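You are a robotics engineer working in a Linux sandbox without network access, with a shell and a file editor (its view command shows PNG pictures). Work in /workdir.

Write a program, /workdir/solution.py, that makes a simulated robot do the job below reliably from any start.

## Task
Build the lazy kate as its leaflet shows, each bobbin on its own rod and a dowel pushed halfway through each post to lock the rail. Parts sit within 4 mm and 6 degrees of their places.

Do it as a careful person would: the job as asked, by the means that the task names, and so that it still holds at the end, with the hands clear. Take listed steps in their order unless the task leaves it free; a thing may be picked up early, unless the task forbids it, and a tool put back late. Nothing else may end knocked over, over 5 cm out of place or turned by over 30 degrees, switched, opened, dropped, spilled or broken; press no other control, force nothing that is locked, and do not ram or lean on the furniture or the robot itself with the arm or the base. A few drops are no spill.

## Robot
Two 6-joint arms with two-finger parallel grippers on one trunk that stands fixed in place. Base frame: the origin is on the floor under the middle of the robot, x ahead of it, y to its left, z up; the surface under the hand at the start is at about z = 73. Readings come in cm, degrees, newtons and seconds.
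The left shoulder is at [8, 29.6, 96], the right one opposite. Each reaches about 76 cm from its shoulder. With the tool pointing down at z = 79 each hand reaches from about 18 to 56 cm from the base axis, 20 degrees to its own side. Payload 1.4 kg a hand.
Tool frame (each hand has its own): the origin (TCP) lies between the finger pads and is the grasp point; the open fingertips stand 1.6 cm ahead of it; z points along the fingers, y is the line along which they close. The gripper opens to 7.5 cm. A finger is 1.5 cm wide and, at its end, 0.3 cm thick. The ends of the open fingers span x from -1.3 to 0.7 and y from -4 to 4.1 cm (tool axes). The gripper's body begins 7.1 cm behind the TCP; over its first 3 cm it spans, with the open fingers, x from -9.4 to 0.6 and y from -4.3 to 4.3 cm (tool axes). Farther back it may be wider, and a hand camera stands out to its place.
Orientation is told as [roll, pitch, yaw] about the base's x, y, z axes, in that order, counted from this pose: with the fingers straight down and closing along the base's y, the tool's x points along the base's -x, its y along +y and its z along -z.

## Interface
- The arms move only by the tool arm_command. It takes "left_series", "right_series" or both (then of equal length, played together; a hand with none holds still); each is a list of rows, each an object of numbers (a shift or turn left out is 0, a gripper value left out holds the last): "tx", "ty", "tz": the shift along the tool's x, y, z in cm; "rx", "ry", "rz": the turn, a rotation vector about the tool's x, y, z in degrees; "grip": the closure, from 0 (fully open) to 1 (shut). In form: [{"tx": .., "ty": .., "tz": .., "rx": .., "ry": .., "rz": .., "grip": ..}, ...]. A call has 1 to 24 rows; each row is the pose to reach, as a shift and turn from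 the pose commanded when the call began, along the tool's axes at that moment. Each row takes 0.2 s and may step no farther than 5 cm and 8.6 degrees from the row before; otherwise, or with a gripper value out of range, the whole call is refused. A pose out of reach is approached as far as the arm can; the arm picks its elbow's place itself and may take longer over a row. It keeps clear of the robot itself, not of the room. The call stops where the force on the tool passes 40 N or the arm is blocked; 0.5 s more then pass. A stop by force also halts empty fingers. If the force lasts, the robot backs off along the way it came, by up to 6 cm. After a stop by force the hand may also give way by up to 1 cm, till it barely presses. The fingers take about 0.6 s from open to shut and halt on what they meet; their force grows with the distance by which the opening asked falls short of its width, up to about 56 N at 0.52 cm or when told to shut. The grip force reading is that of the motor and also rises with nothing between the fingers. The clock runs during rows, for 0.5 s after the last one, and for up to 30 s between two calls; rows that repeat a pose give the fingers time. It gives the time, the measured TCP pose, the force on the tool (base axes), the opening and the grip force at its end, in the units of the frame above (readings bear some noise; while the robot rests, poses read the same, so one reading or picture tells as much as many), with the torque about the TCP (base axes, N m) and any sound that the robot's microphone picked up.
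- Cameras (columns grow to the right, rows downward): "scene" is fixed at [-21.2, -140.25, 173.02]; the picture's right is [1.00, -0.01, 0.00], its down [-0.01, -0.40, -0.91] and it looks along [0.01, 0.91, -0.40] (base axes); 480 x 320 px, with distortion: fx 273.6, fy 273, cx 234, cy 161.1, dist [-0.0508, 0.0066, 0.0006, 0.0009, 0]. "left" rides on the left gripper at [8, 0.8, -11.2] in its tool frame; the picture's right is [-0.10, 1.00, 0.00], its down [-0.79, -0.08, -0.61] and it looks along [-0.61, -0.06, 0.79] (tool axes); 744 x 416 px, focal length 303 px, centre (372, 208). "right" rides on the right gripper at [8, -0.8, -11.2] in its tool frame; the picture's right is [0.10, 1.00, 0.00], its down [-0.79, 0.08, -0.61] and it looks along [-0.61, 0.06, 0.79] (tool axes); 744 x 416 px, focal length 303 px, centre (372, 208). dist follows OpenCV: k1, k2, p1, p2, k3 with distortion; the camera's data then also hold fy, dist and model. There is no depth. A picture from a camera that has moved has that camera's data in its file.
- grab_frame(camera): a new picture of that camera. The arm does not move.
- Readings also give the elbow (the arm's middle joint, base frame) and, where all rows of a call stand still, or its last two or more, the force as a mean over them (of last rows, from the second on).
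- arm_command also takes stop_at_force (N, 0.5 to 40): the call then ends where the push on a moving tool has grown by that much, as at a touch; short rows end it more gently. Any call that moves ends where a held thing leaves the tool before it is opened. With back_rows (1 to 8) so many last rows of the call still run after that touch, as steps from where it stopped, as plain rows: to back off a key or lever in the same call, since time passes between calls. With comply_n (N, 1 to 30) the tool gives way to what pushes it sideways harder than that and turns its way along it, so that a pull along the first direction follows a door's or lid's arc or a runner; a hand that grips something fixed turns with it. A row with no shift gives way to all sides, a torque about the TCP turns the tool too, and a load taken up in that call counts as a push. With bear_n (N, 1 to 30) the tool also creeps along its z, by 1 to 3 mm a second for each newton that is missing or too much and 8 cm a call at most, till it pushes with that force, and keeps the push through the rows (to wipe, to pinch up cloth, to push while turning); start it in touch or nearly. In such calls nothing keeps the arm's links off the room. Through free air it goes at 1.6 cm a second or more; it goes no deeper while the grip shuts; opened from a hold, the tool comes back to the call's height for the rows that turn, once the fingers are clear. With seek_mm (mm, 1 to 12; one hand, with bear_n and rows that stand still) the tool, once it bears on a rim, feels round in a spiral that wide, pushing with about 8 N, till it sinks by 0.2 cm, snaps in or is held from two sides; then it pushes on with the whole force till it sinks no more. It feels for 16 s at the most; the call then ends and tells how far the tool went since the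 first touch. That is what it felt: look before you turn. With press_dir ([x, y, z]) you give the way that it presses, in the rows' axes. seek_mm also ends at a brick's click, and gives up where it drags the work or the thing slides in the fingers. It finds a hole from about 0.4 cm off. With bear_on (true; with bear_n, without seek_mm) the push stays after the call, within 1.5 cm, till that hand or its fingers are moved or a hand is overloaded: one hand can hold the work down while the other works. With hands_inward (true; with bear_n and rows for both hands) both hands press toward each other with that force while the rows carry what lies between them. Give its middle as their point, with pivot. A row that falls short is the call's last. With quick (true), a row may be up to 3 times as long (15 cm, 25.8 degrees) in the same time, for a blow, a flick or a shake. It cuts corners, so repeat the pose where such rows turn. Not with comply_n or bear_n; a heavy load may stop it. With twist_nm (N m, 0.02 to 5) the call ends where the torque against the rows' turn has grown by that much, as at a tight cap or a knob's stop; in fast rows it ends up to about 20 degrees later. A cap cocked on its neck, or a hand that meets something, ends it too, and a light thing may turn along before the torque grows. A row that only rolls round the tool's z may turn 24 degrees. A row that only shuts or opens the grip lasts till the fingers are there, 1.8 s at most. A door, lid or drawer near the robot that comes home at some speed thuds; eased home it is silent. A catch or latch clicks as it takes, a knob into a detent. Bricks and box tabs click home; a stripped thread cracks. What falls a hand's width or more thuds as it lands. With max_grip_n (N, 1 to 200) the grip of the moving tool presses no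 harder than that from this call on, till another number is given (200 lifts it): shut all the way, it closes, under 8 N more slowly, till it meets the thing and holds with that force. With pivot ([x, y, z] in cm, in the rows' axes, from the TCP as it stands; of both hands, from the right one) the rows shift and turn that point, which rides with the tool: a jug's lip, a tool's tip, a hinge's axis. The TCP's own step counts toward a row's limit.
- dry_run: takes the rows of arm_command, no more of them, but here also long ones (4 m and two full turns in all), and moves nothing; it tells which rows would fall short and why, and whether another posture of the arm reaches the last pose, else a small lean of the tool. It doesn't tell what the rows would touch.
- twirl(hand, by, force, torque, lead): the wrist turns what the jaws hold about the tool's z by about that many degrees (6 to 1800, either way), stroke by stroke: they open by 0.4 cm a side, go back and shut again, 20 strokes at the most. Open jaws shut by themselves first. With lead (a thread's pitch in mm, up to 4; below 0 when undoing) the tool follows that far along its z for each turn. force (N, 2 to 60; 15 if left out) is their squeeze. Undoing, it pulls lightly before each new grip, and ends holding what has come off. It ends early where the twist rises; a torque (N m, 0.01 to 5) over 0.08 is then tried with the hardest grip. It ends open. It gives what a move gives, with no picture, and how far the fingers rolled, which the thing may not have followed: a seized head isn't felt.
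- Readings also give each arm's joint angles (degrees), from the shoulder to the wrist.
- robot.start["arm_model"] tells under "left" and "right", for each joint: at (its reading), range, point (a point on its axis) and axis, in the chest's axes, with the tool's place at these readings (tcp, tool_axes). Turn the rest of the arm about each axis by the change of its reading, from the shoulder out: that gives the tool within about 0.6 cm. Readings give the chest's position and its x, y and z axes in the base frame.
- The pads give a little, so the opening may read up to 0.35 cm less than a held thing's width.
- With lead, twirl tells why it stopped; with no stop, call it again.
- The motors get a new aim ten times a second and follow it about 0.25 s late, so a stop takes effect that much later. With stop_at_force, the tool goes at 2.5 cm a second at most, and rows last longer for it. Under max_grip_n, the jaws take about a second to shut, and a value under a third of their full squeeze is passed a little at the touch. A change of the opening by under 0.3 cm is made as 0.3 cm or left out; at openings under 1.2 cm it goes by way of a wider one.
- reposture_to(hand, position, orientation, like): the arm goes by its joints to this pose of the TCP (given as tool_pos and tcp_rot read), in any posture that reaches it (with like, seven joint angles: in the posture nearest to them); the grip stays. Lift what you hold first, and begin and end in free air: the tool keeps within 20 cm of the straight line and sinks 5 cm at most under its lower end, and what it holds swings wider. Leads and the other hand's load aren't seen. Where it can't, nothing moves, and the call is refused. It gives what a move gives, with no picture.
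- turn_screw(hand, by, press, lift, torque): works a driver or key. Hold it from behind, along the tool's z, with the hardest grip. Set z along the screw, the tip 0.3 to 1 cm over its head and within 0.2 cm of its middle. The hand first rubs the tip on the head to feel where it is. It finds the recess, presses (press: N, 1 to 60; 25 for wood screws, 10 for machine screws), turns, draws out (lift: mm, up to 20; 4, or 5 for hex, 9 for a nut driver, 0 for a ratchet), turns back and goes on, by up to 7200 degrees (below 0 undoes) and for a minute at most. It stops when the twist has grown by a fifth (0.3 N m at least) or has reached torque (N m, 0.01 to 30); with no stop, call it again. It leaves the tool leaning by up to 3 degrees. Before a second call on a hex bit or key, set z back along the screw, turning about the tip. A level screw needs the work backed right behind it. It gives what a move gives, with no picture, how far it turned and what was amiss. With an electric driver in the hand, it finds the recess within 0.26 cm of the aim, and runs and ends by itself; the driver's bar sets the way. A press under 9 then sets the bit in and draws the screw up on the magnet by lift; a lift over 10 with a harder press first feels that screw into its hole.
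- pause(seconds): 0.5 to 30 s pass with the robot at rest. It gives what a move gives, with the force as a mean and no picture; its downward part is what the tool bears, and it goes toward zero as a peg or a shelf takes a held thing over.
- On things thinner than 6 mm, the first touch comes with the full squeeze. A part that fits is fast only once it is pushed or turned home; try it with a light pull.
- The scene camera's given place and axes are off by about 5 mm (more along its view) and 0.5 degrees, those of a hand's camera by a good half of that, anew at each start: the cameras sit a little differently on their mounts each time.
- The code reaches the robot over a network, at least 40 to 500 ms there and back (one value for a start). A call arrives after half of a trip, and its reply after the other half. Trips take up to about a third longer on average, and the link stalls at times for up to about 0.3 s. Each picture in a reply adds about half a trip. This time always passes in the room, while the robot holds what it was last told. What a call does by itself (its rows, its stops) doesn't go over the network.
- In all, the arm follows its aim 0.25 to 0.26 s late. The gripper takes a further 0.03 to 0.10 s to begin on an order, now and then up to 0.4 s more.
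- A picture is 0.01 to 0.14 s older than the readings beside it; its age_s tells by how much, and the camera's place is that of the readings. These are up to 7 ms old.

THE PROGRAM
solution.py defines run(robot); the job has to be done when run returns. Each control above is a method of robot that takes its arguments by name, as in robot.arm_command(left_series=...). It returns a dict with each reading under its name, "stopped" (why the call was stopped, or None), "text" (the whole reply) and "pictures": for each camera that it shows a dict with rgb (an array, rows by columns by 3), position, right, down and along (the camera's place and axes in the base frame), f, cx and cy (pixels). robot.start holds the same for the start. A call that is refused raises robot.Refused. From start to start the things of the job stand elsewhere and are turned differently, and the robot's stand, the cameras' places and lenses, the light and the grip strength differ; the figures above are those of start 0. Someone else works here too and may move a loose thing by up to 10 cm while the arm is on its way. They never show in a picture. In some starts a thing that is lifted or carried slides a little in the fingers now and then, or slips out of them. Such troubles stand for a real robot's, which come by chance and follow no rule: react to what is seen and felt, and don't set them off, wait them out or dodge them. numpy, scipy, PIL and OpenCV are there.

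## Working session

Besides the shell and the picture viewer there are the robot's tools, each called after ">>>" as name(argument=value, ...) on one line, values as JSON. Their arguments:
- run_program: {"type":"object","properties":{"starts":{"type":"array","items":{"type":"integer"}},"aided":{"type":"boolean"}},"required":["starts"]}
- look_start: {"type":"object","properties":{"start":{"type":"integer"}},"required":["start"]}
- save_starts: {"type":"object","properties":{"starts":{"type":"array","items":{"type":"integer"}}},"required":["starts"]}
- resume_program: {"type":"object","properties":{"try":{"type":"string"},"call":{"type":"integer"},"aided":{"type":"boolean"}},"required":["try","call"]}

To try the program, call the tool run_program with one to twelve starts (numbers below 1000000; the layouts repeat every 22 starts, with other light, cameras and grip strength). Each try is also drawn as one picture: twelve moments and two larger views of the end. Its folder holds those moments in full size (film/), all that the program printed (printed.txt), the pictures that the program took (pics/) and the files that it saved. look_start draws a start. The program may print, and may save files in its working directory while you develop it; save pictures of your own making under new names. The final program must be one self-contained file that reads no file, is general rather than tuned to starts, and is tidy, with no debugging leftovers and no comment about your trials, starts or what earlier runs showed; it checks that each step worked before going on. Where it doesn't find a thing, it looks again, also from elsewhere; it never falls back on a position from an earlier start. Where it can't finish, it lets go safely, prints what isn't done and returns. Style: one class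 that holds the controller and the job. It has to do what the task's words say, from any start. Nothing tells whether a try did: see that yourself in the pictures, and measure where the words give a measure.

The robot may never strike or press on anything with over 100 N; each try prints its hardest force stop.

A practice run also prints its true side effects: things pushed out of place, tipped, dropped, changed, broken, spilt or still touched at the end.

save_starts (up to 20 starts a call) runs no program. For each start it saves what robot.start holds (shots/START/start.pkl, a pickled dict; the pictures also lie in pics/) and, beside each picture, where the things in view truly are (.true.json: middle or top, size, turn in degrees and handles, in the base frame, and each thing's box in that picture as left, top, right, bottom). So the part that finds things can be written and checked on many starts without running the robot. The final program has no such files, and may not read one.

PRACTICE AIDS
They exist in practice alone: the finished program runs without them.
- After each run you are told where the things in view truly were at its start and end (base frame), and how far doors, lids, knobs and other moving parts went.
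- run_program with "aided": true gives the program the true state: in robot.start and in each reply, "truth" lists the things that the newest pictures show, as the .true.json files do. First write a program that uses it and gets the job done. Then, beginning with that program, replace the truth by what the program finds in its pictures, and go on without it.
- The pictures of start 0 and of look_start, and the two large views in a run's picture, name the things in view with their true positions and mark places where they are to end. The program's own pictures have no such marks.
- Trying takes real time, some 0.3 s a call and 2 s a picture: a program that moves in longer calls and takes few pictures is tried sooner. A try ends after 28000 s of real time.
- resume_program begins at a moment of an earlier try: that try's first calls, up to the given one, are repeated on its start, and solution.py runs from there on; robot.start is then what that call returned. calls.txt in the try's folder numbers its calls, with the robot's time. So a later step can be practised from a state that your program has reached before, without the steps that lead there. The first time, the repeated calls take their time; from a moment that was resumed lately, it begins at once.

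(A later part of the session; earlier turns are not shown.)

>>> run_program(starts=[93,94,95,96,97,98,99,100,101,102,103,104])

```text
start 93: the program ran to its end; ended at 1076 s after 679 calls; force stops 0; side effects: none; picture: runs/032_start93/film.png
truly, at the start (base frame, cm): leather brake washer middle [36.5, 36.0, 74.9], turned -90.0 degrees; red plying bobbin middle [48.6, -53.1, 75.7], turned 174.0 degrees; steel bobbin rod middle [56.5, 28.5, 81.4], turned -90.0 degrees; leather brake washer middle [36.5, 28.5, 74.9], turned -90.0 degrees; yellow plying bobbin middle [62.6, -40.5, 78.9], turned 1.0 degrees; steel bobbin rod middle [56.5, 22.0, 81.4], turned -90.0 degrees; leather brake washer middle [36.5, 21.0, 74.9], turned -90.0 degrees; blue plying bobbin middle [59.0, -12.7, 78.9], turned -14.0 degrees; end post middle [46.5, 33.0, 82.3], turned -90.0 degrees; locking dowel middle [34.0, -26.0, 75.4], turned -90.0 degrees; end post middle [46.5, 24.0, 82.3], turned -90.0 degrees; locking dowel middle [34.0, -32.0, 75.4], turned -90.0 degrees; top rail middle [29.9, -6.4, 74.9], turned -100.0 degrees; wooden yarn guide middle [56.5, -39.0, 78.3], turned -90.0 degrees; black tension peg middle [66.1, -32.3, 76.2], turned -3.0 degrees; lazy kate base middle [46.5, -2.0, 75.1], turned -90.0 degrees
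truly, at the end (base frame, cm): steel bobbin rod middle [47.8, 5.0, 81.9], turned -75.0 degrees; red plying bobbin middle [47.8, 5.0, 81.8], turned 162.0 degrees; steel bobbin rod middle [47.7, -2.0, 81.9], turned -144.0 degrees; yellow plying bobbin middle [47.7, -2.0, 81.8], turned 6.0 degrees; steel bobbin rod middle [47.8, -9.0, 81.9], turned -121.0 degrees; blue plying bobbin middle [47.8, -9.0, 81.8], turned 22.0 degrees; end post middle [47.8, 10.7, 82.7], turned -90.0 degrees; locking dowel middle [47.7, -14.8, 89.1], turned -90.0 degrees; end post middle [47.8, -14.8, 82.7], turned -90.0 degrees; locking dowel middle [47.8, 10.7, 89.1], turned -92.0 degrees; top rail middle [47.8, -2.1, 88.1], turned -90.0 degrees; wooden yarn guide middle [42.9, -5.5, 78.9], turned -88.0 degrees; black tension peg middle [43.1, 8.0, 77.0], turned 14.0 degrees
The lazy kate is built.

start 94: the program ran to its end; ended at 1143 s after 647 calls; force stops 0; side effects: none; picture: runs/032_start94/film.png
truly, at the start (base frame, cm): steel bobbin rod middle [51.5, 35.0, 81.4], turned -90.0 degrees; leather brake washer middle [31.5, 36.0, 74.9], turned -90.0 degrees; red plying bobbin middle [37.7, -39.7, 78.9], turned -58.0 degrees; steel bobbin rod middle [51.5, 28.5, 81.4], turned -90.0 degrees; leather brake washer middle [31.5, 28.5, 74.9], turned -90.0 degrees; yellow plying bobbin middle [27.6, -43.0, 78.9], turned 131.0 degrees; steel bobbin rod middle [51.5, 22.0, 81.4], turned -90.0 degrees; leather brake washer middle [31.5, 21.0, 74.9], turned -90.0 degrees; blue plying bobbin middle [53.8, -19.9, 78.9], turned -46.0 degrees; end post middle [41.5, 33.0, 82.3], turned -90.0 degrees; locking dowel middle [29.0, -26.0, 75.4], turned -90.0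 degrees; end post middle [41.5, 24.0, 82.3], turned -90.0 degrees; locking dowel middle [29.0, -32.0, 75.4], turned -90.0 degrees; top rail middle [27.5, -2.0, 75.3], turned -90.0 degrees; wooden yarn guide middle [51.5, -39.0, 78.3], turned -90.0 degrees; black tension peg middle [57.5, -33.2, 76.2], turned 5.0 degrees
truly, at the end (base frame, cm): steel bobbin rod middle [42.8, 4.9, 81.9], turned -76.0 degrees; red plying bobbin middle [42.8, 4.9, 81.8], turned 19.0 degrees; steel bobbin rod middle [42.8, -2.1, 81.9], turned -135.0 degrees; yellow plying bobbin middle [42.7, -2.1, 81.8], turned -131.0 degrees; steel bobbin rod middle [42.8, -9.0, 81.9], turned -124.0 degrees; blue plying bobbin middle [42.8, -9.0, 81.8], turned 14.0 degrees; end post middle [42.8, 10.7, 82.7], turned -90.0 degrees; locking dowel middle [42.8, -14.9, 89.1], turned -90.0 degrees; end post middle [42.8, -14.8, 82.7], turned -90.0 degrees; locking dowel middle [42.9, 10.7, 89.1], turned -90.0 degrees; top rail middle [42.8, -2.0, 88.1], turned -90.0 degrees; wooden yarn guide middle [37.9, -5.5, 78.9], turned -90.0 degrees; black tension peg middle [38.1, 8.0, 77.0], turned 35.0 degrees; lazy kate base middle [41.6, -2.1, 75.1], turned -90.0 degrees
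The lazy kate is built.

start 95: the program ran to its end; ended at 1385 s after 810 calls; force stops 0; side effects: none; picture: runs/032_start95/film.png
truly, at the start (base frame, cm): steel bobbin rod middle [56.5, 40.0, 81.4], turned -90.0 degrees; leather brake washer middle [36.5, 41.0, 74.9], turned -90.0 degrees; red plying bobbin middle [50.3, -36.4, 78.9], turned 42.0 degrees; steel bobbin rod middle [56.5, 33.5, 81.4], turned -90.0 degrees; leather brake washer middle [36.5, 33.5, 74.9], turned -90.0 degrees; yellow plying bobbin middle [30.4, -36.0, 78.9], turned -107.0 degrees; steel bobbin rod middle [56.5, 27.0, 81.4], turned -90.0 degrees; leather brake washer middle [36.5, 26.0, 74.9], turned -90.0 degrees; blue plying bobbin middle [48.0, -22.8, 78.9], turned -112.0 degrees; end post middle [46.5, 38.0, 82.3], turned -90.0 degrees; locking dowel middle [34.0, -21.0, 75.4], turned -90.0 degrees; end post middle [46.5, 29.0, 82.3], turned -90.0 degrees; locking dowel middle [34.0, -27.0, 75.4], turned -90.0 degrees; top rail middle [32.5, 3.0, 75.3], turned -90.0 degrees; wooden yarn guide middle [56.5, -34.0, 78.3], turned -90.0 degrees; black tension peg middle [56.8, -29.5, 76.2], turned -155.0 degrees
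truly, at the end (base frame, cm): steel bobbin rod middle [47.7, 10.0, 81.9], turned -104.0 degrees; red plying bobbin middle [47.7, 9.9, 81.8], turned 126.0 degrees; steel bobbin rod middle [47.8, 2.9, 81.9], turned -120.0 degrees; yellow plying bobbin middle [47.8, 2.9, 81.8], turned -62.0 degrees; steel bobbin rod middle [47.7, -4.0, 81.9], turned -124.0 degrees; blue plying bobbin middle [47.8, -4.0, 81.8], turned -48.0 degrees; end post middle [47.7, 15.7, 82.7], turned -90.0 degrees; locking dowel middle [47.6, -9.9, 89.1], turned -89.0 degrees; end post middle [47.8, -9.8, 82.7], turned -90.0 degrees; locking dowel middle [45.5, 15.7, 89.0], turned -88.0 degrees; top rail middle [47.8, 3.0, 88.1], turned 90.0 degrees; wooden yarn guide middle [56.5, -34.0, 78.3], turned -90.0 degrees; black tension peg middle [56.8, -29.5, 76.2], turned -154.0 degrees
Stopped because no hand can get at the dowel. Not fitted: dowel, peg, guide

start 96: the program ran to its end; ended at 1263 s after 642 calls; force stops 0; side effects: none; picture: runs/032_start96/film.png
truly, at the start (base frame, cm): steel bobbin rod middle [56.5, 30.0, 81.4], turned -90.0 degrees; leather brake washer middle [36.5, 31.0, 74.9], turned -90.0 degrees; red plying bobbin middle [55.3, -58.8, 75.7], turned 5.0 degrees; steel bobbin rod middle [56.5, 23.5, 81.4], turned -90.0 degrees; leather brake washer middle [36.5, 23.5, 74.9], turned -90.0 degrees; yellow plying bobbin middle [60.1, -17.8, 78.9], turned 84.0 degrees; steel bobbin rod middle [56.5, 17.0, 81.4], turned -90.0 degrees; leather brake washer middle [36.5, 16.0, 74.9], turned -90.0 degrees; blue plying bobbin middle [46.6, -29.2, 78.9], turned -80.0 degrees; end post middle [46.5, 28.0, 82.3], turned -90.0 degrees; locking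 dowel middle [34.0, -31.0, 75.4], turned -90.0 degrees; end post middle [46.5, 19.0, 82.3], turned -90.0 degrees; locking dowel middle [34.0, -37.0, 75.4], turned -90.0 degrees; top rail middle [34.1, -11.7, 75.1], turned 77.0 degrees; wooden yarn guide middle [56.5, -44.0, 78.3], turned -90.0 degrees; black tension peg middle [57.5, -25.0, 76.2], turned -56.0 degrees
truly, at the end (base frame, cm): steel bobbin rod middle [47.8, 0.0, 81.9], turned -76.0 degrees; red plying bobbin middle [47.8, 0.0, 81.8], turned 48.0 degrees; steel bobbin rod middle [47.7, -7.0, 81.9], turned -131.0 degrees; yellow plying bobbin middle [47.7, -7.0, 81.8], turned 41.0 degrees; steel bobbin rod middle [47.8, -14.1, 81.9], turned -122.0 degrees; blue plying bobbin middle [47.7, -14.0, 81.8], turned -15.0 degrees; end post middle [47.8, 5.7, 82.7], turned -90.0 degrees; locking dowel middle [47.9, -19.8, 89.1], turned -90.0 degrees; end post middle [47.8, -19.8, 82.7], turned -90.0 degrees; locking dowel middle [47.8, 5.7, 89.1], turned -90.0 degrees; top rail middle [47.8, -7.1, 88.1], turned 90.0 degrees; wooden yarn guide middle [42.9, -10.5, 78.9], turned -88.0 degrees; black tension peg middle [43.1, 3.0, 77.0], turned -70.0 degrees; lazy kate base middle [46.6, -7.0, 75.1], turned -90.0 degrees
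The lazy kate is built.

start 97: the program ran to its end; ended at 1168 s after 639 calls; force stops 0; side effects: none; picture: runs/032_start97/film.png
truly, at the start (base frame, cm): steel bobbin rod middle [51.5, 40.0, 81.4], turned -90.0 degrees; leather brake washer middle [31.5, 41.0, 74.9], turned -90.0 degrees; red plying bobbin middle [43.2, -31.1, 78.9], turned 169.0 degrees; steel bobbin rod middle [51.5, 33.5, 81.4], turned -90.0 degrees; leather brake washer middle [31.5, 33.5, 74.9], turned -90.0 degrees; yellow plying bobbin middle [61.0, -23.2, 78.9], turned 142.0 degrees; steel bobbin rod middle [51.5, 27.0, 81.4], turned -90.0 degrees; leather brake washer middle [31.5, 26.0, 74.9], turned -90.0 degrees; blue plying bobbin middle [24.1, -34.3, 78.9], turned -25.0 degrees; end post middle [41.5, 38.0, 82.3], turned -90.0 degrees; locking dowel middle [29.0, -21.0, 75.4], turned -90.0 degrees; end post middle [41.5, 29.0, 82.3], turned -90.0 degrees; locking dowel middle [29.0, -27.0, 75.4], turned -90.0 degrees; top rail middle [26.6, 6.4, 75.3], turned 90.0 degrees; wooden yarn guide middle [51.5, -34.0, 78.3], turned -90.0 degrees; black tension peg middle [32.1, -3.2, 76.2], turned 124.0 degrees
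truly, at the end (base frame, cm): steel bobbin rod middle [42.8, 10.0, 81.9], turned -101.0 degrees; red plying bobbin middle [42.8, 10.0, 81.8], turned -123.0 degrees; steel bobbin rod middle [42.7, 3.0, 81.9], turned -120.0 degrees; yellow plying bobbin middle [42.7, 2.9, 81.8], turned 178.0 degrees; steel bobbin rod middle [42.8, -4.0, 81.9], turned -135.0 degrees; blue plying bobbin middle [42.8, -4.0, 81.8], turned 140.0 degrees; end post middle [42.8, 15.8, 82.7], turned -90.0 degrees; locking dowel middle [42.7, -9.8, 89.1], turned -90.0 degrees; end post middle [42.8, -9.8, 82.7], turned -90.0 degrees; locking dowel middle [42.7, 15.8, 89.1], turned -90.0 degrees; top rail middle [42.7, 3.0, 88.1], turned 90.0 degrees; wooden yarn guide middle [37.9, -0.5, 78.9], turned -90.0 degrees; black tension peg middle [38.0, 13.0, 77.0], turned -178.0 degrees; lazy kate base middle [41.6, 3.0, 75.1], turned -90.0 degrees
The lazy kate is built.

start 98: the program ran to its end; ended at 1218 s after 610 calls; force stops 0; side effects: none; picture: runs/032_start98/film.png
truly, at the start (base frame, cm): steel bobbin rod middle [56.5, 35.0, 81.4], turned -90.0 degrees; leather brake washer middle [36.5, 36.0, 74.9], turned -90.0 degrees; red plying bobbin middle [32.6, -44.8, 78.9], turned -167.0 degrees; steel bobbin rod middle [56.5, 28.5, 81.4], turned -90.0 degrees; leather brake washer middle [36.5, 28.5, 74.9], turned -90.0 degrees; yellow plying bobbin middle [59.3, 6.4, 78.9], turned -140.0 degrees; steel bobbin rod middle [56.5, 22.0, 81.4], turned -90.0 degrees; leather brake washer middle [36.5, 21.0, 74.9], turned -90.0 degrees; blue plying bobbin middle [60.6, -30.1, 78.9], turned -138.0 degrees; end post middle [46.5, 33.0, 82.3], turned -90.0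 degrees; locking dowel middle [34.0, -26.0, 75.4], turned -90.0 degrees; end post middle [46.5, 24.0, 82.3], turned -90.0 degrees; locking dowel middle [34.0, -32.0, 75.4], turned -90.0 degrees; top rail middle [32.5, -6.6, 75.1], turned 110.0 degrees; wooden yarn guide middle [56.5, -39.0, 78.3], turned -90.0 degrees; black tension peg middle [49.5, -46.2, 75.3], turned -29.0 degrees
truly, at the end (base frame, cm): steel bobbin rod middle [47.8, 5.0, 81.9], turned -75.0 degrees; red plying bobbin middle [47.8, 4.9, 81.8], turned -33.0 degrees; steel bobbin rod middle [47.8, -2.0, 81.9], turned -135.0 degrees; yellow plying bobbin middle [47.8, -2.0, 81.8], turned -155.0 degrees; steel bobbin rod middle [47.8, -9.1, 81.9], turned -121.0 degrees; blue plying bobbin middle [47.7, -9.1, 81.8], turned -55.0 degrees; end post middle [47.8, 10.7, 82.7], turned -91.0 degrees; locking dowel middle [47.9, -14.8, 89.1], turned -91.0 degrees; end post middle [47.8, -14.9, 82.7], turned -91.0 degrees; locking dowel middle [47.8, 10.7, 89.1], turned -90.0 degrees; top rail middle [47.8, -2.0, 88.1], turned 90.0 degrees; wooden yarn guide middle [42.9, -5.5, 78.9], turned -89.0 degrees; black tension peg middle [43.1, 8.0, 77.0], turned -14.0 degrees
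The lazy kate is built.

start 99: the program ran to its end; ended at 1225 s after 653 calls; force stops 0; side effects: none; picture: runs/032_start99/film.png
truly, at the start (base frame, cm): steel bobbin rod middle [56.5, 45.0, 81.4], turned -90.0 degrees; leather brake washer middle [36.5, 46.0, 74.9], turned -90.0 degrees; red plying bobbin middle [53.1, -22.3, 78.9], turned 120.0 degrees; steel bobbin rod middle [56.5, 38.5, 81.4], turned -90.0 degrees; leather brake washer middle [36.5, 38.5, 74.9], turned -90.0 degrees; yellow plying bobbin middle [57.5, 5.5, 78.9], turned 128.0 degrees; steel bobbin rod middle [56.5, 32.0, 81.4], turned -90.0 degrees; leather brake washer middle [36.5, 31.0, 74.9], turned -90.0 degrees; blue plying bobbin middle [65.2, -24.6, 78.9], turned -66.0 degrees; end post middle [46.5, 43.0, 82.3], turned -90.0 degrees; locking dowel middle [34.0, -16.0, 75.4], turned -90.0 degrees; end post middle [46.5, 34.0, 82.3], turned -90.0 degrees; locking dowel middle [34.0, -22.0, 75.4], turned -90.0 degrees; top rail middle [41.3, -11.3, 74.5], turned -177.0 degrees; wooden yarn guide middle [56.5, -29.0, 78.3], turned -90.0 degrees; black tension peg middle [37.2, -4.0, 76.2], turned 66.0 degrees
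truly, at the end (base frame, cm): steel bobbin rod middle [47.8, 15.0, 81.9], turned -101.0 degrees; red plying bobbin middle [47.7, 15.1, 81.8], turned 164.0 degrees; steel bobbin rod middle [47.8, 8.0, 81.9], turned -134.0 degrees; yellow plying bobbin middle [47.8, 8.0, 81.8], turned 101.0 degrees; steel bobbin rod middle [47.8, 1.0, 81.9], turned -122.0 degrees; blue plying bobbin middle [47.8, 1.0, 81.8], turned -30.0 degrees; end post middle [47.8, 20.9, 82.7], turned -90.0 degrees; locking dowel middle [47.8, -4.8, 89.1], turned -90.0 degrees; end post middle [47.7, -4.8, 82.7], turned -90.0 degrees; locking dowel middle [47.9, 20.9, 89.1], turned -90.0 degrees; top rail middle [47.7, 8.0, 88.1], turned 90.0 degrees; wooden yarn guide middle [42.9, 4.6, 78.9], turned -90.0 degrees; black tension peg middle [43.0, 18.0, 77.0], turned 55.0 degrees; lazy kate base middle [46.6, 8.0, 75.1], turned -90.0 degrees
The lazy kate is built.

start 100: the program ran to its end; ended at 624 s after 299 calls; force stops 0; side effects: kate rod on the floor; picture: runs/032_start100/film.png
truly, at the start (base frame, cm): steel bobbin rod middle [56.5, 50.0, 81.4], turned -90.0 degrees; leather brake washer middle [36.5, 51.0, 74.9], turned -90.0 degrees; red plying bobbin middle [49.6, -28.0, 78.9], turned -114.0 degrees; steel bobbin rod middle [56.5, 43.5, 81.4], turned -90.0 degrees; leather brake washer middle [36.5, 43.5, 74.9], turned -90.0 degrees; yellow plying bobbin middle [50.8, -12.7, 78.9], turned 146.0 degrees; steel bobbin rod middle [56.5, 37.0, 81.4], turned -90.0 degrees; leather brake washer middle [36.5, 36.0, 74.9], turned -90.0 degrees; blue plying bobbin middle [39.7, -21.9, 78.9], turned 93.0 degrees; end post middle [46.5, 48.0, 82.3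], turned -90.0 degrees; locking dowel middle [34.0, -11.0, 75.4], turned -90.0 degrees; end post middle [46.5, 39.0, 82.3], turned -90.0 degrees; locking dowel middle [34.0, -17.0, 75.4], turned -90.0 degrees; top rail middle [33.1, 11.7, 75.3], turned -100.0 degrees; wooden yarn guide middle [56.5, -24.0, 78.3], turned -90.0 degrees; black tension peg middle [38.9, -5.9, 76.2], turned -88.0 degrees
truly, at the end (base frame, cm): red plying bobbin middle [49.6, -28.0, 78.9], turned -114.0 degrees; steel bobbin rod middle [47.7, 12.9, 81.9], turned -120.0 degrees; yellow plying bobbin middle [50.8, -12.7, 78.9], turned 146.0 degrees; steel bobbin rod middle [47.7, 5.9, 81.9], turned -120.0 degrees; leather brake washer middle [36.5, 36.0, 74.9], turned -90.0 degrees; blue plying bobbin middle [39.7, -21.9, 78.9], turned 93.0 degrees; end post middle [47.7, 25.7, 82.7], turned -90.0 degrees; locking dowel middle [34.0, -11.0, 75.4], turned -90.0 degrees; end post middle [47.7, 0.1, 82.7], turned -90.0 degrees; locking dowel middle [34.0, -17.0, 75.4], turned -90.0 degrees; top rail middle [33.1, 11.7, 75.3], turned -100.0 degrees; wooden yarn guide middle [56.5, -24.0, 78.3], turned -90.0 degrees; black tension peg middle [38.9, -5.9, 76.2], turned -88.0 degrees; lazy kate base middle [46.5, 13.0, 75.1], turned -90.0 degrees
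Stopped because no hand can get at the rod. Not fitted: rod, washer, washer, washer, yellow bobbin, blue bobbin, red bobbin, rail, dowel, dowel, peg, guide

start 101: the program ran to its end; ended at 1148 s after 716 calls; force stops 0; side effects: none; picture: runs/032_start101/film.png
truly, at the start (base frame, cm): steel bobbin rod middle [56.5, 40.0, 81.4], turned -90.0 degrees; leather brake washer middle [36.5, 41.0, 74.9], turned -90.0 degrees; red plying bobbin middle [44.0, -33.0, 78.9], turned -94.0 degrees; steel bobbin rod middle [56.5, 33.5, 81.4], turned -90.0 degrees; leather brake washer middle [36.5, 33.5, 74.9], turned -90.0 degrees; yellow plying bobbin middle [34.1, -47.5, 75.7], turned -12.0 degrees; steel bobbin rod middle [56.5, 27.0, 81.4], turned -90.0 degrees; leather brake washer middle [36.5, 26.0, 74.9], turned -90.0 degrees; blue plying bobbin middle [63.1, -35.9, 78.9], turned -88.0 degrees; end post middle [46.5, 38.0, 82.3], turned -90.0 degrees; locking dowel middle [34.0, -21.0, 75.4], turned -90.0 degrees; end post middle [46.5, 29.0, 82.3], turned -90.0 degrees; locking dowel middle [34.0, -27.0, 75.4], turned -90.0 degrees; top rail middle [32.5, 3.0, 75.3], turned -90.0 degrees; wooden yarn guide middle [56.5, -34.0, 78.3], turned -90.0 degrees; black tension peg middle [27.5, -19.1, 76.2], turned -44.0 degrees
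truly, at the end (base frame, cm): steel bobbin rod middle [47.7, 9.9, 81.9], turned -102.0 degrees; red plying bobbin middle [47.8, 9.9, 81.8], turned -32.0 degrees; steel bobbin rod middle [47.7, 2.9, 81.9], turned -122.0 degrees; yellow plying bobbin middle [47.7, 2.9, 81.8], turned 162.0 degrees; steel bobbin rod middle [47.7, -4.1, 81.9], turned -124.0 degrees; blue plying bobbin middle [47.8, -4.0, 81.8], turned -12.0 degrees; end post middle [47.7, 15.8, 82.7], turned -90.0 degrees; locking dowel middle [47.8, -9.8, 89.1], turned -90.0 degrees; end post middle [47.8, -9.8, 82.7], turned -90.0 degrees; locking dowel middle [47.8, 15.8, 89.1], turned -90.0 degrees; top rail middle [47.7, 3.0, 88.1], turned -90.0 degrees; wooden yarn guide middle [42.9, -0.5, 78.9], turned -89.0 degrees; black tension peg middle [43.0, 12.9, 77.0], turned 11.0 degrees
The lazy kate is built.

start 102: the program ran to its end; ended at 1065 s after 647 calls; force stops 0; side effects: none; picture: runs/032_start102/film.png
truly, at the start (base frame, cm): steel bobbin rod middle [51.5, 30.0, 81.4], turned -90.0 degrees; leather brake washer middle [31.5, 31.0, 74.9], turned -90.0 degrees; red plying bobbin middle [39.7, -46.7, 78.9], turned -23.0 degrees; steel bobbin rod middle [51.5, 23.5, 81.4], turned -90.0 degrees; leather brake washer middle [31.5, 23.5, 74.9], turned -90.0 degrees; yellow plying bobbin middle [43.9, -31.7, 78.9], turned -123.0 degrees; steel bobbin rod middle [51.5, 17.0, 81.4], turned -90.0 degrees; leather brake washer middle [31.5, 16.0, 74.9], turned -90.0 degrees; blue plying bobbin middle [23.4, -42.3, 78.9], turned 179.0 degrees; end post middle [41.5, 28.0, 82.3], turned -90.0 degrees; locking dowel middle [29.0, -31.0, 75.4], turned -90.0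 degrees; end post middle [41.5, 19.0, 82.3], turned -90.0 degrees; locking dowel middle [29.0, -37.0, 75.4], turned -90.0 degrees; top rail middle [27.5, -7.0, 75.3], turned -90.0 degrees; wooden yarn guide middle [51.5, -44.0, 78.3], turned -90.0 degrees; black tension peg middle [58.2, -43.5, 76.2], turned 167.0 degrees
truly, at the end (base frame, cm): steel bobbin rod middle [42.8, -0.1, 81.9], turned -76.0 degrees; red plying bobbin middle [42.8, -0.1, 81.8], turned 59.0 degrees; steel bobbin rod middle [42.7, -7.0, 81.9], turned -136.0 degrees; yellow plying bobbin middle [42.8, -7.1, 81.8], turned -48.0 degrees; steel bobbin rod middle [42.8, -14.1, 81.9], turned -137.0 degrees; blue plying bobbin middle [42.8, -14.1, 81.8], turned -16.0 degrees; end post middle [42.8, 5.7, 82.7], turned -91.0 degrees; locking dowel middle [42.7, -19.8, 89.1], turned -90.0 degrees; end post middle [42.8, -19.9, 82.7], turned -90.0 degrees; locking dowel middle [42.8, 5.7, 89.1], turned -89.0 degrees; top rail middle [42.8, -7.0, 88.1], turned -90.0 degrees; wooden yarn guide middle [37.9, -10.6, 78.9], turned -89.0 degrees; black tension peg middle [38.1, 3.0, 77.0], turned -96.0 degrees; lazy kate base middle [41.6, -7.0, 75.1], turned -90.0 degrees
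The lazy kate is built.

start 103: the program ran to its end; ended at 1067 s after 672 calls; force stops 0; side effects: none; picture: runs/032_start103/film.png
truly, at the start (base frame, cm): steel bobbin rod middle [56.5, 35.0, 81.4], turned -90.0 degrees; leather brake washer middle [36.5, 36.0, 74.9], turned -90.0 degrees; red plying bobbin middle [58.4, -29.8, 78.9], turned 9.0 degrees; steel bobbin rod middle [56.5, 28.5, 81.4], turned -90.0 degrees; leather brake washer middle [36.5, 28.5, 74.9], turned -90.0 degrees; yellow plying bobbin middle [59.8, -17.1, 78.9], turned 79.0 degrees; steel bobbin rod middle [56.5, 22.0, 81.4], turned -90.0 degrees; leather brake washer middle [36.5, 21.0, 74.9], turned -90.0 degrees; blue plying bobbin middle [50.5, -28.8, 78.9], turned -2.0 degrees; end post middle [46.5, 33.0, 82.3], turned -90.0 degrees; locking dowel middle [34.0, -26.0, 75.4], turned -90.0 degrees; end post middle [46.5, 24.0, 82.3], turned -90.0 degrees; locking dowel middle [34.0, -32.0, 75.4], turned -90.0 degrees; top rail middle [29.3, -6.2, 74.9], turned -91.0 degrees; wooden yarn guide middle [56.5, -39.0, 78.3], turned -90.0 degrees; black tension peg middle [32.5, -36.7, 76.2], turned 16.0 degrees
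truly, at the end (base frame, cm): steel bobbin rod middle [47.8, 5.0, 81.9], turned -78.0 degrees; red plying bobbin middle [47.7, 5.0, 81.8], turned 56.0 degrees; steel bobbin rod middle [47.8, -2.1, 81.9], turned -121.0 degrees; yellow plying bobbin middle [47.8, -2.0, 81.8], turned 103.0 degrees; steel bobbin rod middle [47.8, -9.0, 81.9], turned -121.0 degrees; blue plying bobbin middle [47.9, -9.0, 81.8], turned 80.0 degrees; end post middle [47.7, 10.8, 82.7], turned -90.0 degrees; locking dowel middle [47.7, -14.9, 89.1], turned -91.0 degrees; end post middle [47.8, -14.8, 82.7], turned -90.0 degrees; locking dowel middle [47.8, 10.7, 89.1], turned -90.0 degrees; top rail middle [47.7, -2.1, 88.1], turned -90.0 degrees; wooden yarn guide middle [42.9, -5.5, 78.9], turned -89.0 degrees; black tension peg middle [43.0, 7.9, 77.0], turned 111.0 degrees
The lazy kate is built.

start 104: the program ran to its end; ended at 2733 s after 1194 calls; force stops 0; side effects: kate post on the floor; picture: runs/032_start104/film.png
truly, at the start (base frame, cm): steel bobbin rod middle [56.5, 35.0, 81.4], turned -90.0 degrees; leather brake washer middle [36.5, 36.0, 74.9], turned -90.0 degrees; red plying bobbin middle [29.4, -39.4, 78.9], turned -36.0 degrees; steel bobbin rod middle [56.5, 28.5, 81.4], turned -90.0 degrees; leather brake washer middle [36.5, 28.5, 74.9], turned -90.0 degrees; yellow plying bobbin middle [44.2, -30.0, 78.9], turned 166.0 degrees; steel bobbin rod middle [56.5, 22.0, 81.4], turned -90.0 degrees; leather brake washer middle [36.5, 21.0, 74.9], turned -90.0 degrees; blue plying bobbin middle [46.9, -54.0, 75.7], turned 0.0 degrees; end post middle [46.5, 33.0, 82.3], turned -90.0 degrees; locking dowel middle [34.0, -26.0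, 75.4], turned -90.0 degrees; end post middle [46.5, 24.0, 82.3], turned -90.0 degrees; locking dowel middle [34.0, -32.0, 75.4], turned -90.0 degrees; top rail middle [32.5, -2.0, 75.3], turned -90.0 degrees; wooden yarn guide middle [56.5, -39.0, 78.3], turned -90.0 degrees; black tension peg middle [58.7, -43.8, 76.2], turned -86.0 degrees
truly, at the end (base frame, cm): steel bobbin rod middle [56.5, 34.9, 81.4], turned -90.0 degrees; red plying bobbin middle [29.4, -39.5, 78.9], turned -36.0 degrees; steel bobbin rod middle [56.5, 28.4, 81.4], turned -90.0 degrees; yellow plying bobbin middle [44.2, -30.1, 78.9], turned 166.0 degrees; steel bobbin rod middle [56.5, 21.9, 81.4], turned -90.0 degrees; leather brake washer middle [36.5, 20.9, 74.9], turned -90.0 degrees; blue plying bobbin middle [46.9, -54.0, 75.7], turned 0.0 degrees; end post middle [47.8, 10.7, 82.7], turned -91.0 degrees; locking dowel middle [34.0, -26.1, 75.4], turned -90.0 degrees; locking dowel middle [34.0, -32.1, 75.4], turned -90.0 degrees; top rail middle [32.5, -2.1, 75.3], turned -90.0 degrees; wooden yarn guide middle [56.5, -39.1, 78.3], turned -90.0 degrees; black tension peg middle [58.7, -43.9, 76.2], turned -86.0 degrees
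Stopped because the post has come out again. Not fitted: post, rod, rod, rod, washer, washer, washer, yellow bobbin, blue bobbin, red bobbin, rail, dowel, dowel, peg, guide
```

```bash
cd /workdir && for s in 93 94 95 96 97 98 99 100 101 102 103 104; do echo == $s $(grep -c pause runs/032_start$s/calls.txt) $(grep -n pause runs/032_start$s/calls.txt | cut -c1-60 | tr '\n' ';'); done; head -20 runs/032_start104/calls.txt | cut -c1-200; cat t46.py
```

```text
== 93 0
== 94 0
== 95 2 395:395 618.4 s pause;415:415 649.4 s pause;
== 96 1 369:369 737.2 s pause;
== 97 0
== 98 0
== 99 0
== 100 0
== 101 0
== 102 0
== 103 0
== 104 0
1 2.5 s arm_command
2 4.7 s arm_command
3 6.1 s arm_command
4 6.3 s grab_frame
5 8.4 s arm_command
6 8.6 s grab_frame
7 11.4 s arm_command
8 11.6 s grab_frame
9 18.1 s arm_command
10 18.4 s grab_frame
11 23.1 s arm_command
12 23.3 s grab_frame
13 28.0 s arm_command
14 28.2 s grab_frame
15 31.6 s arm_command
16 31.9 s grab_frame
17 36.1 s arm_command
18 36.4 s grab_frame
19 39.3 s arm_command
20 43.3 s arm_command
# offline replay of the guide step of 029_start80
exec(open('/workdir/offlib.py').read())
d='/workdir/runs/029_start80'
P=sorted(glob.glob(d+'/pics/*.png'),key=lambda p:int(p.split('/')[-1].split('_')[0]))[3:]
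G=[int(l.split()[0]) for l in open(d+'/calls.txt') if 'grab_frame' in l]
M=dict(zip(G,P))
class Fake:
    def grab_frame(s,camera):
        s.n=s.q.pop(0); f=M[s.n]; assert camera in f,(s.n,f,camera); j=json.load(open(f[:-4]+'.json')); j['rgb']=cv2.imread(f)[:,:,::-1]; return {'pictures':{camera:j}}
r=Fake(); r.start=pickle.load(open('/workdir/shots/80/start.pkl','rb')); r.n=0; r.truth=None
k=LazyKate(r); VERB=[0]
LazyKate.note=lambda s,*a: VERB[0] and print(f'[{r.n}]',*map(_fmt,a))
def arm_of(n): return k.left if 'left' in M[n] else k.right
def look(n): r.q=[n]; return k.look(arm_of(n))
for n in G[:2]: r.q=[n]; print(n,M[n][-14:],k.find_base(arm_of(n)))
k.unknown=[]
for p in k.parts: p.found=True; p.frame=p.rest=p.seat; p.loose=False; settle(p)
g=k.parts[15]; g.frame=g.rest=pose((*GUIDE_STAND,0.2)); g.seated=False; g.spread=IN_STAND; g.attempts=1
k.left.gap=1.5; k.right.gap=3.0
for n in [n for n in G if 480<n<610]: look(n)
R=k.right; R.gap=3.6
for n in (612,614): k.still_there(g,look(n))
tool=R.tool@pose((0,0,2.5)); T=(g.frame@g.twins@g.grips.poses[:,None]); e=np.linalg.norm((T-tool)*(3,3,3,1),axis=(2,3)); kind,tw=np.unravel_index(np.argmin(e),e.shape)
grip=g.twins[tw]@g.grips.poses[kind]; print('grip',grip[:3,3],tdesc(g.frame@grip),e.min(),g.grips.widths[kind])
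put(R,g.frame@grip); R.part,R.grip,R.width=g,grip,g.grips.widths[kind]; R.gap=1.7
set_hold(R,pinched(R.tool,g.frame,grip),0.15,2.0)
def obs(n,jolt,steady=False):
    r.q=[n,n+1]; k.observe(R,jolt,steady); print('   hold',twist_between(inverse(R.grip),R.hold,np.zeros(3)))
if __name__=='__main__':
    VERB[0]=1
    k.check_hold(R,[look(618)])
    for n,j in ((622,1),(625,.5),(628,.2),(631,1),(634,1),(637,1),(640,1),(643,.5)): obs(n,j)
```

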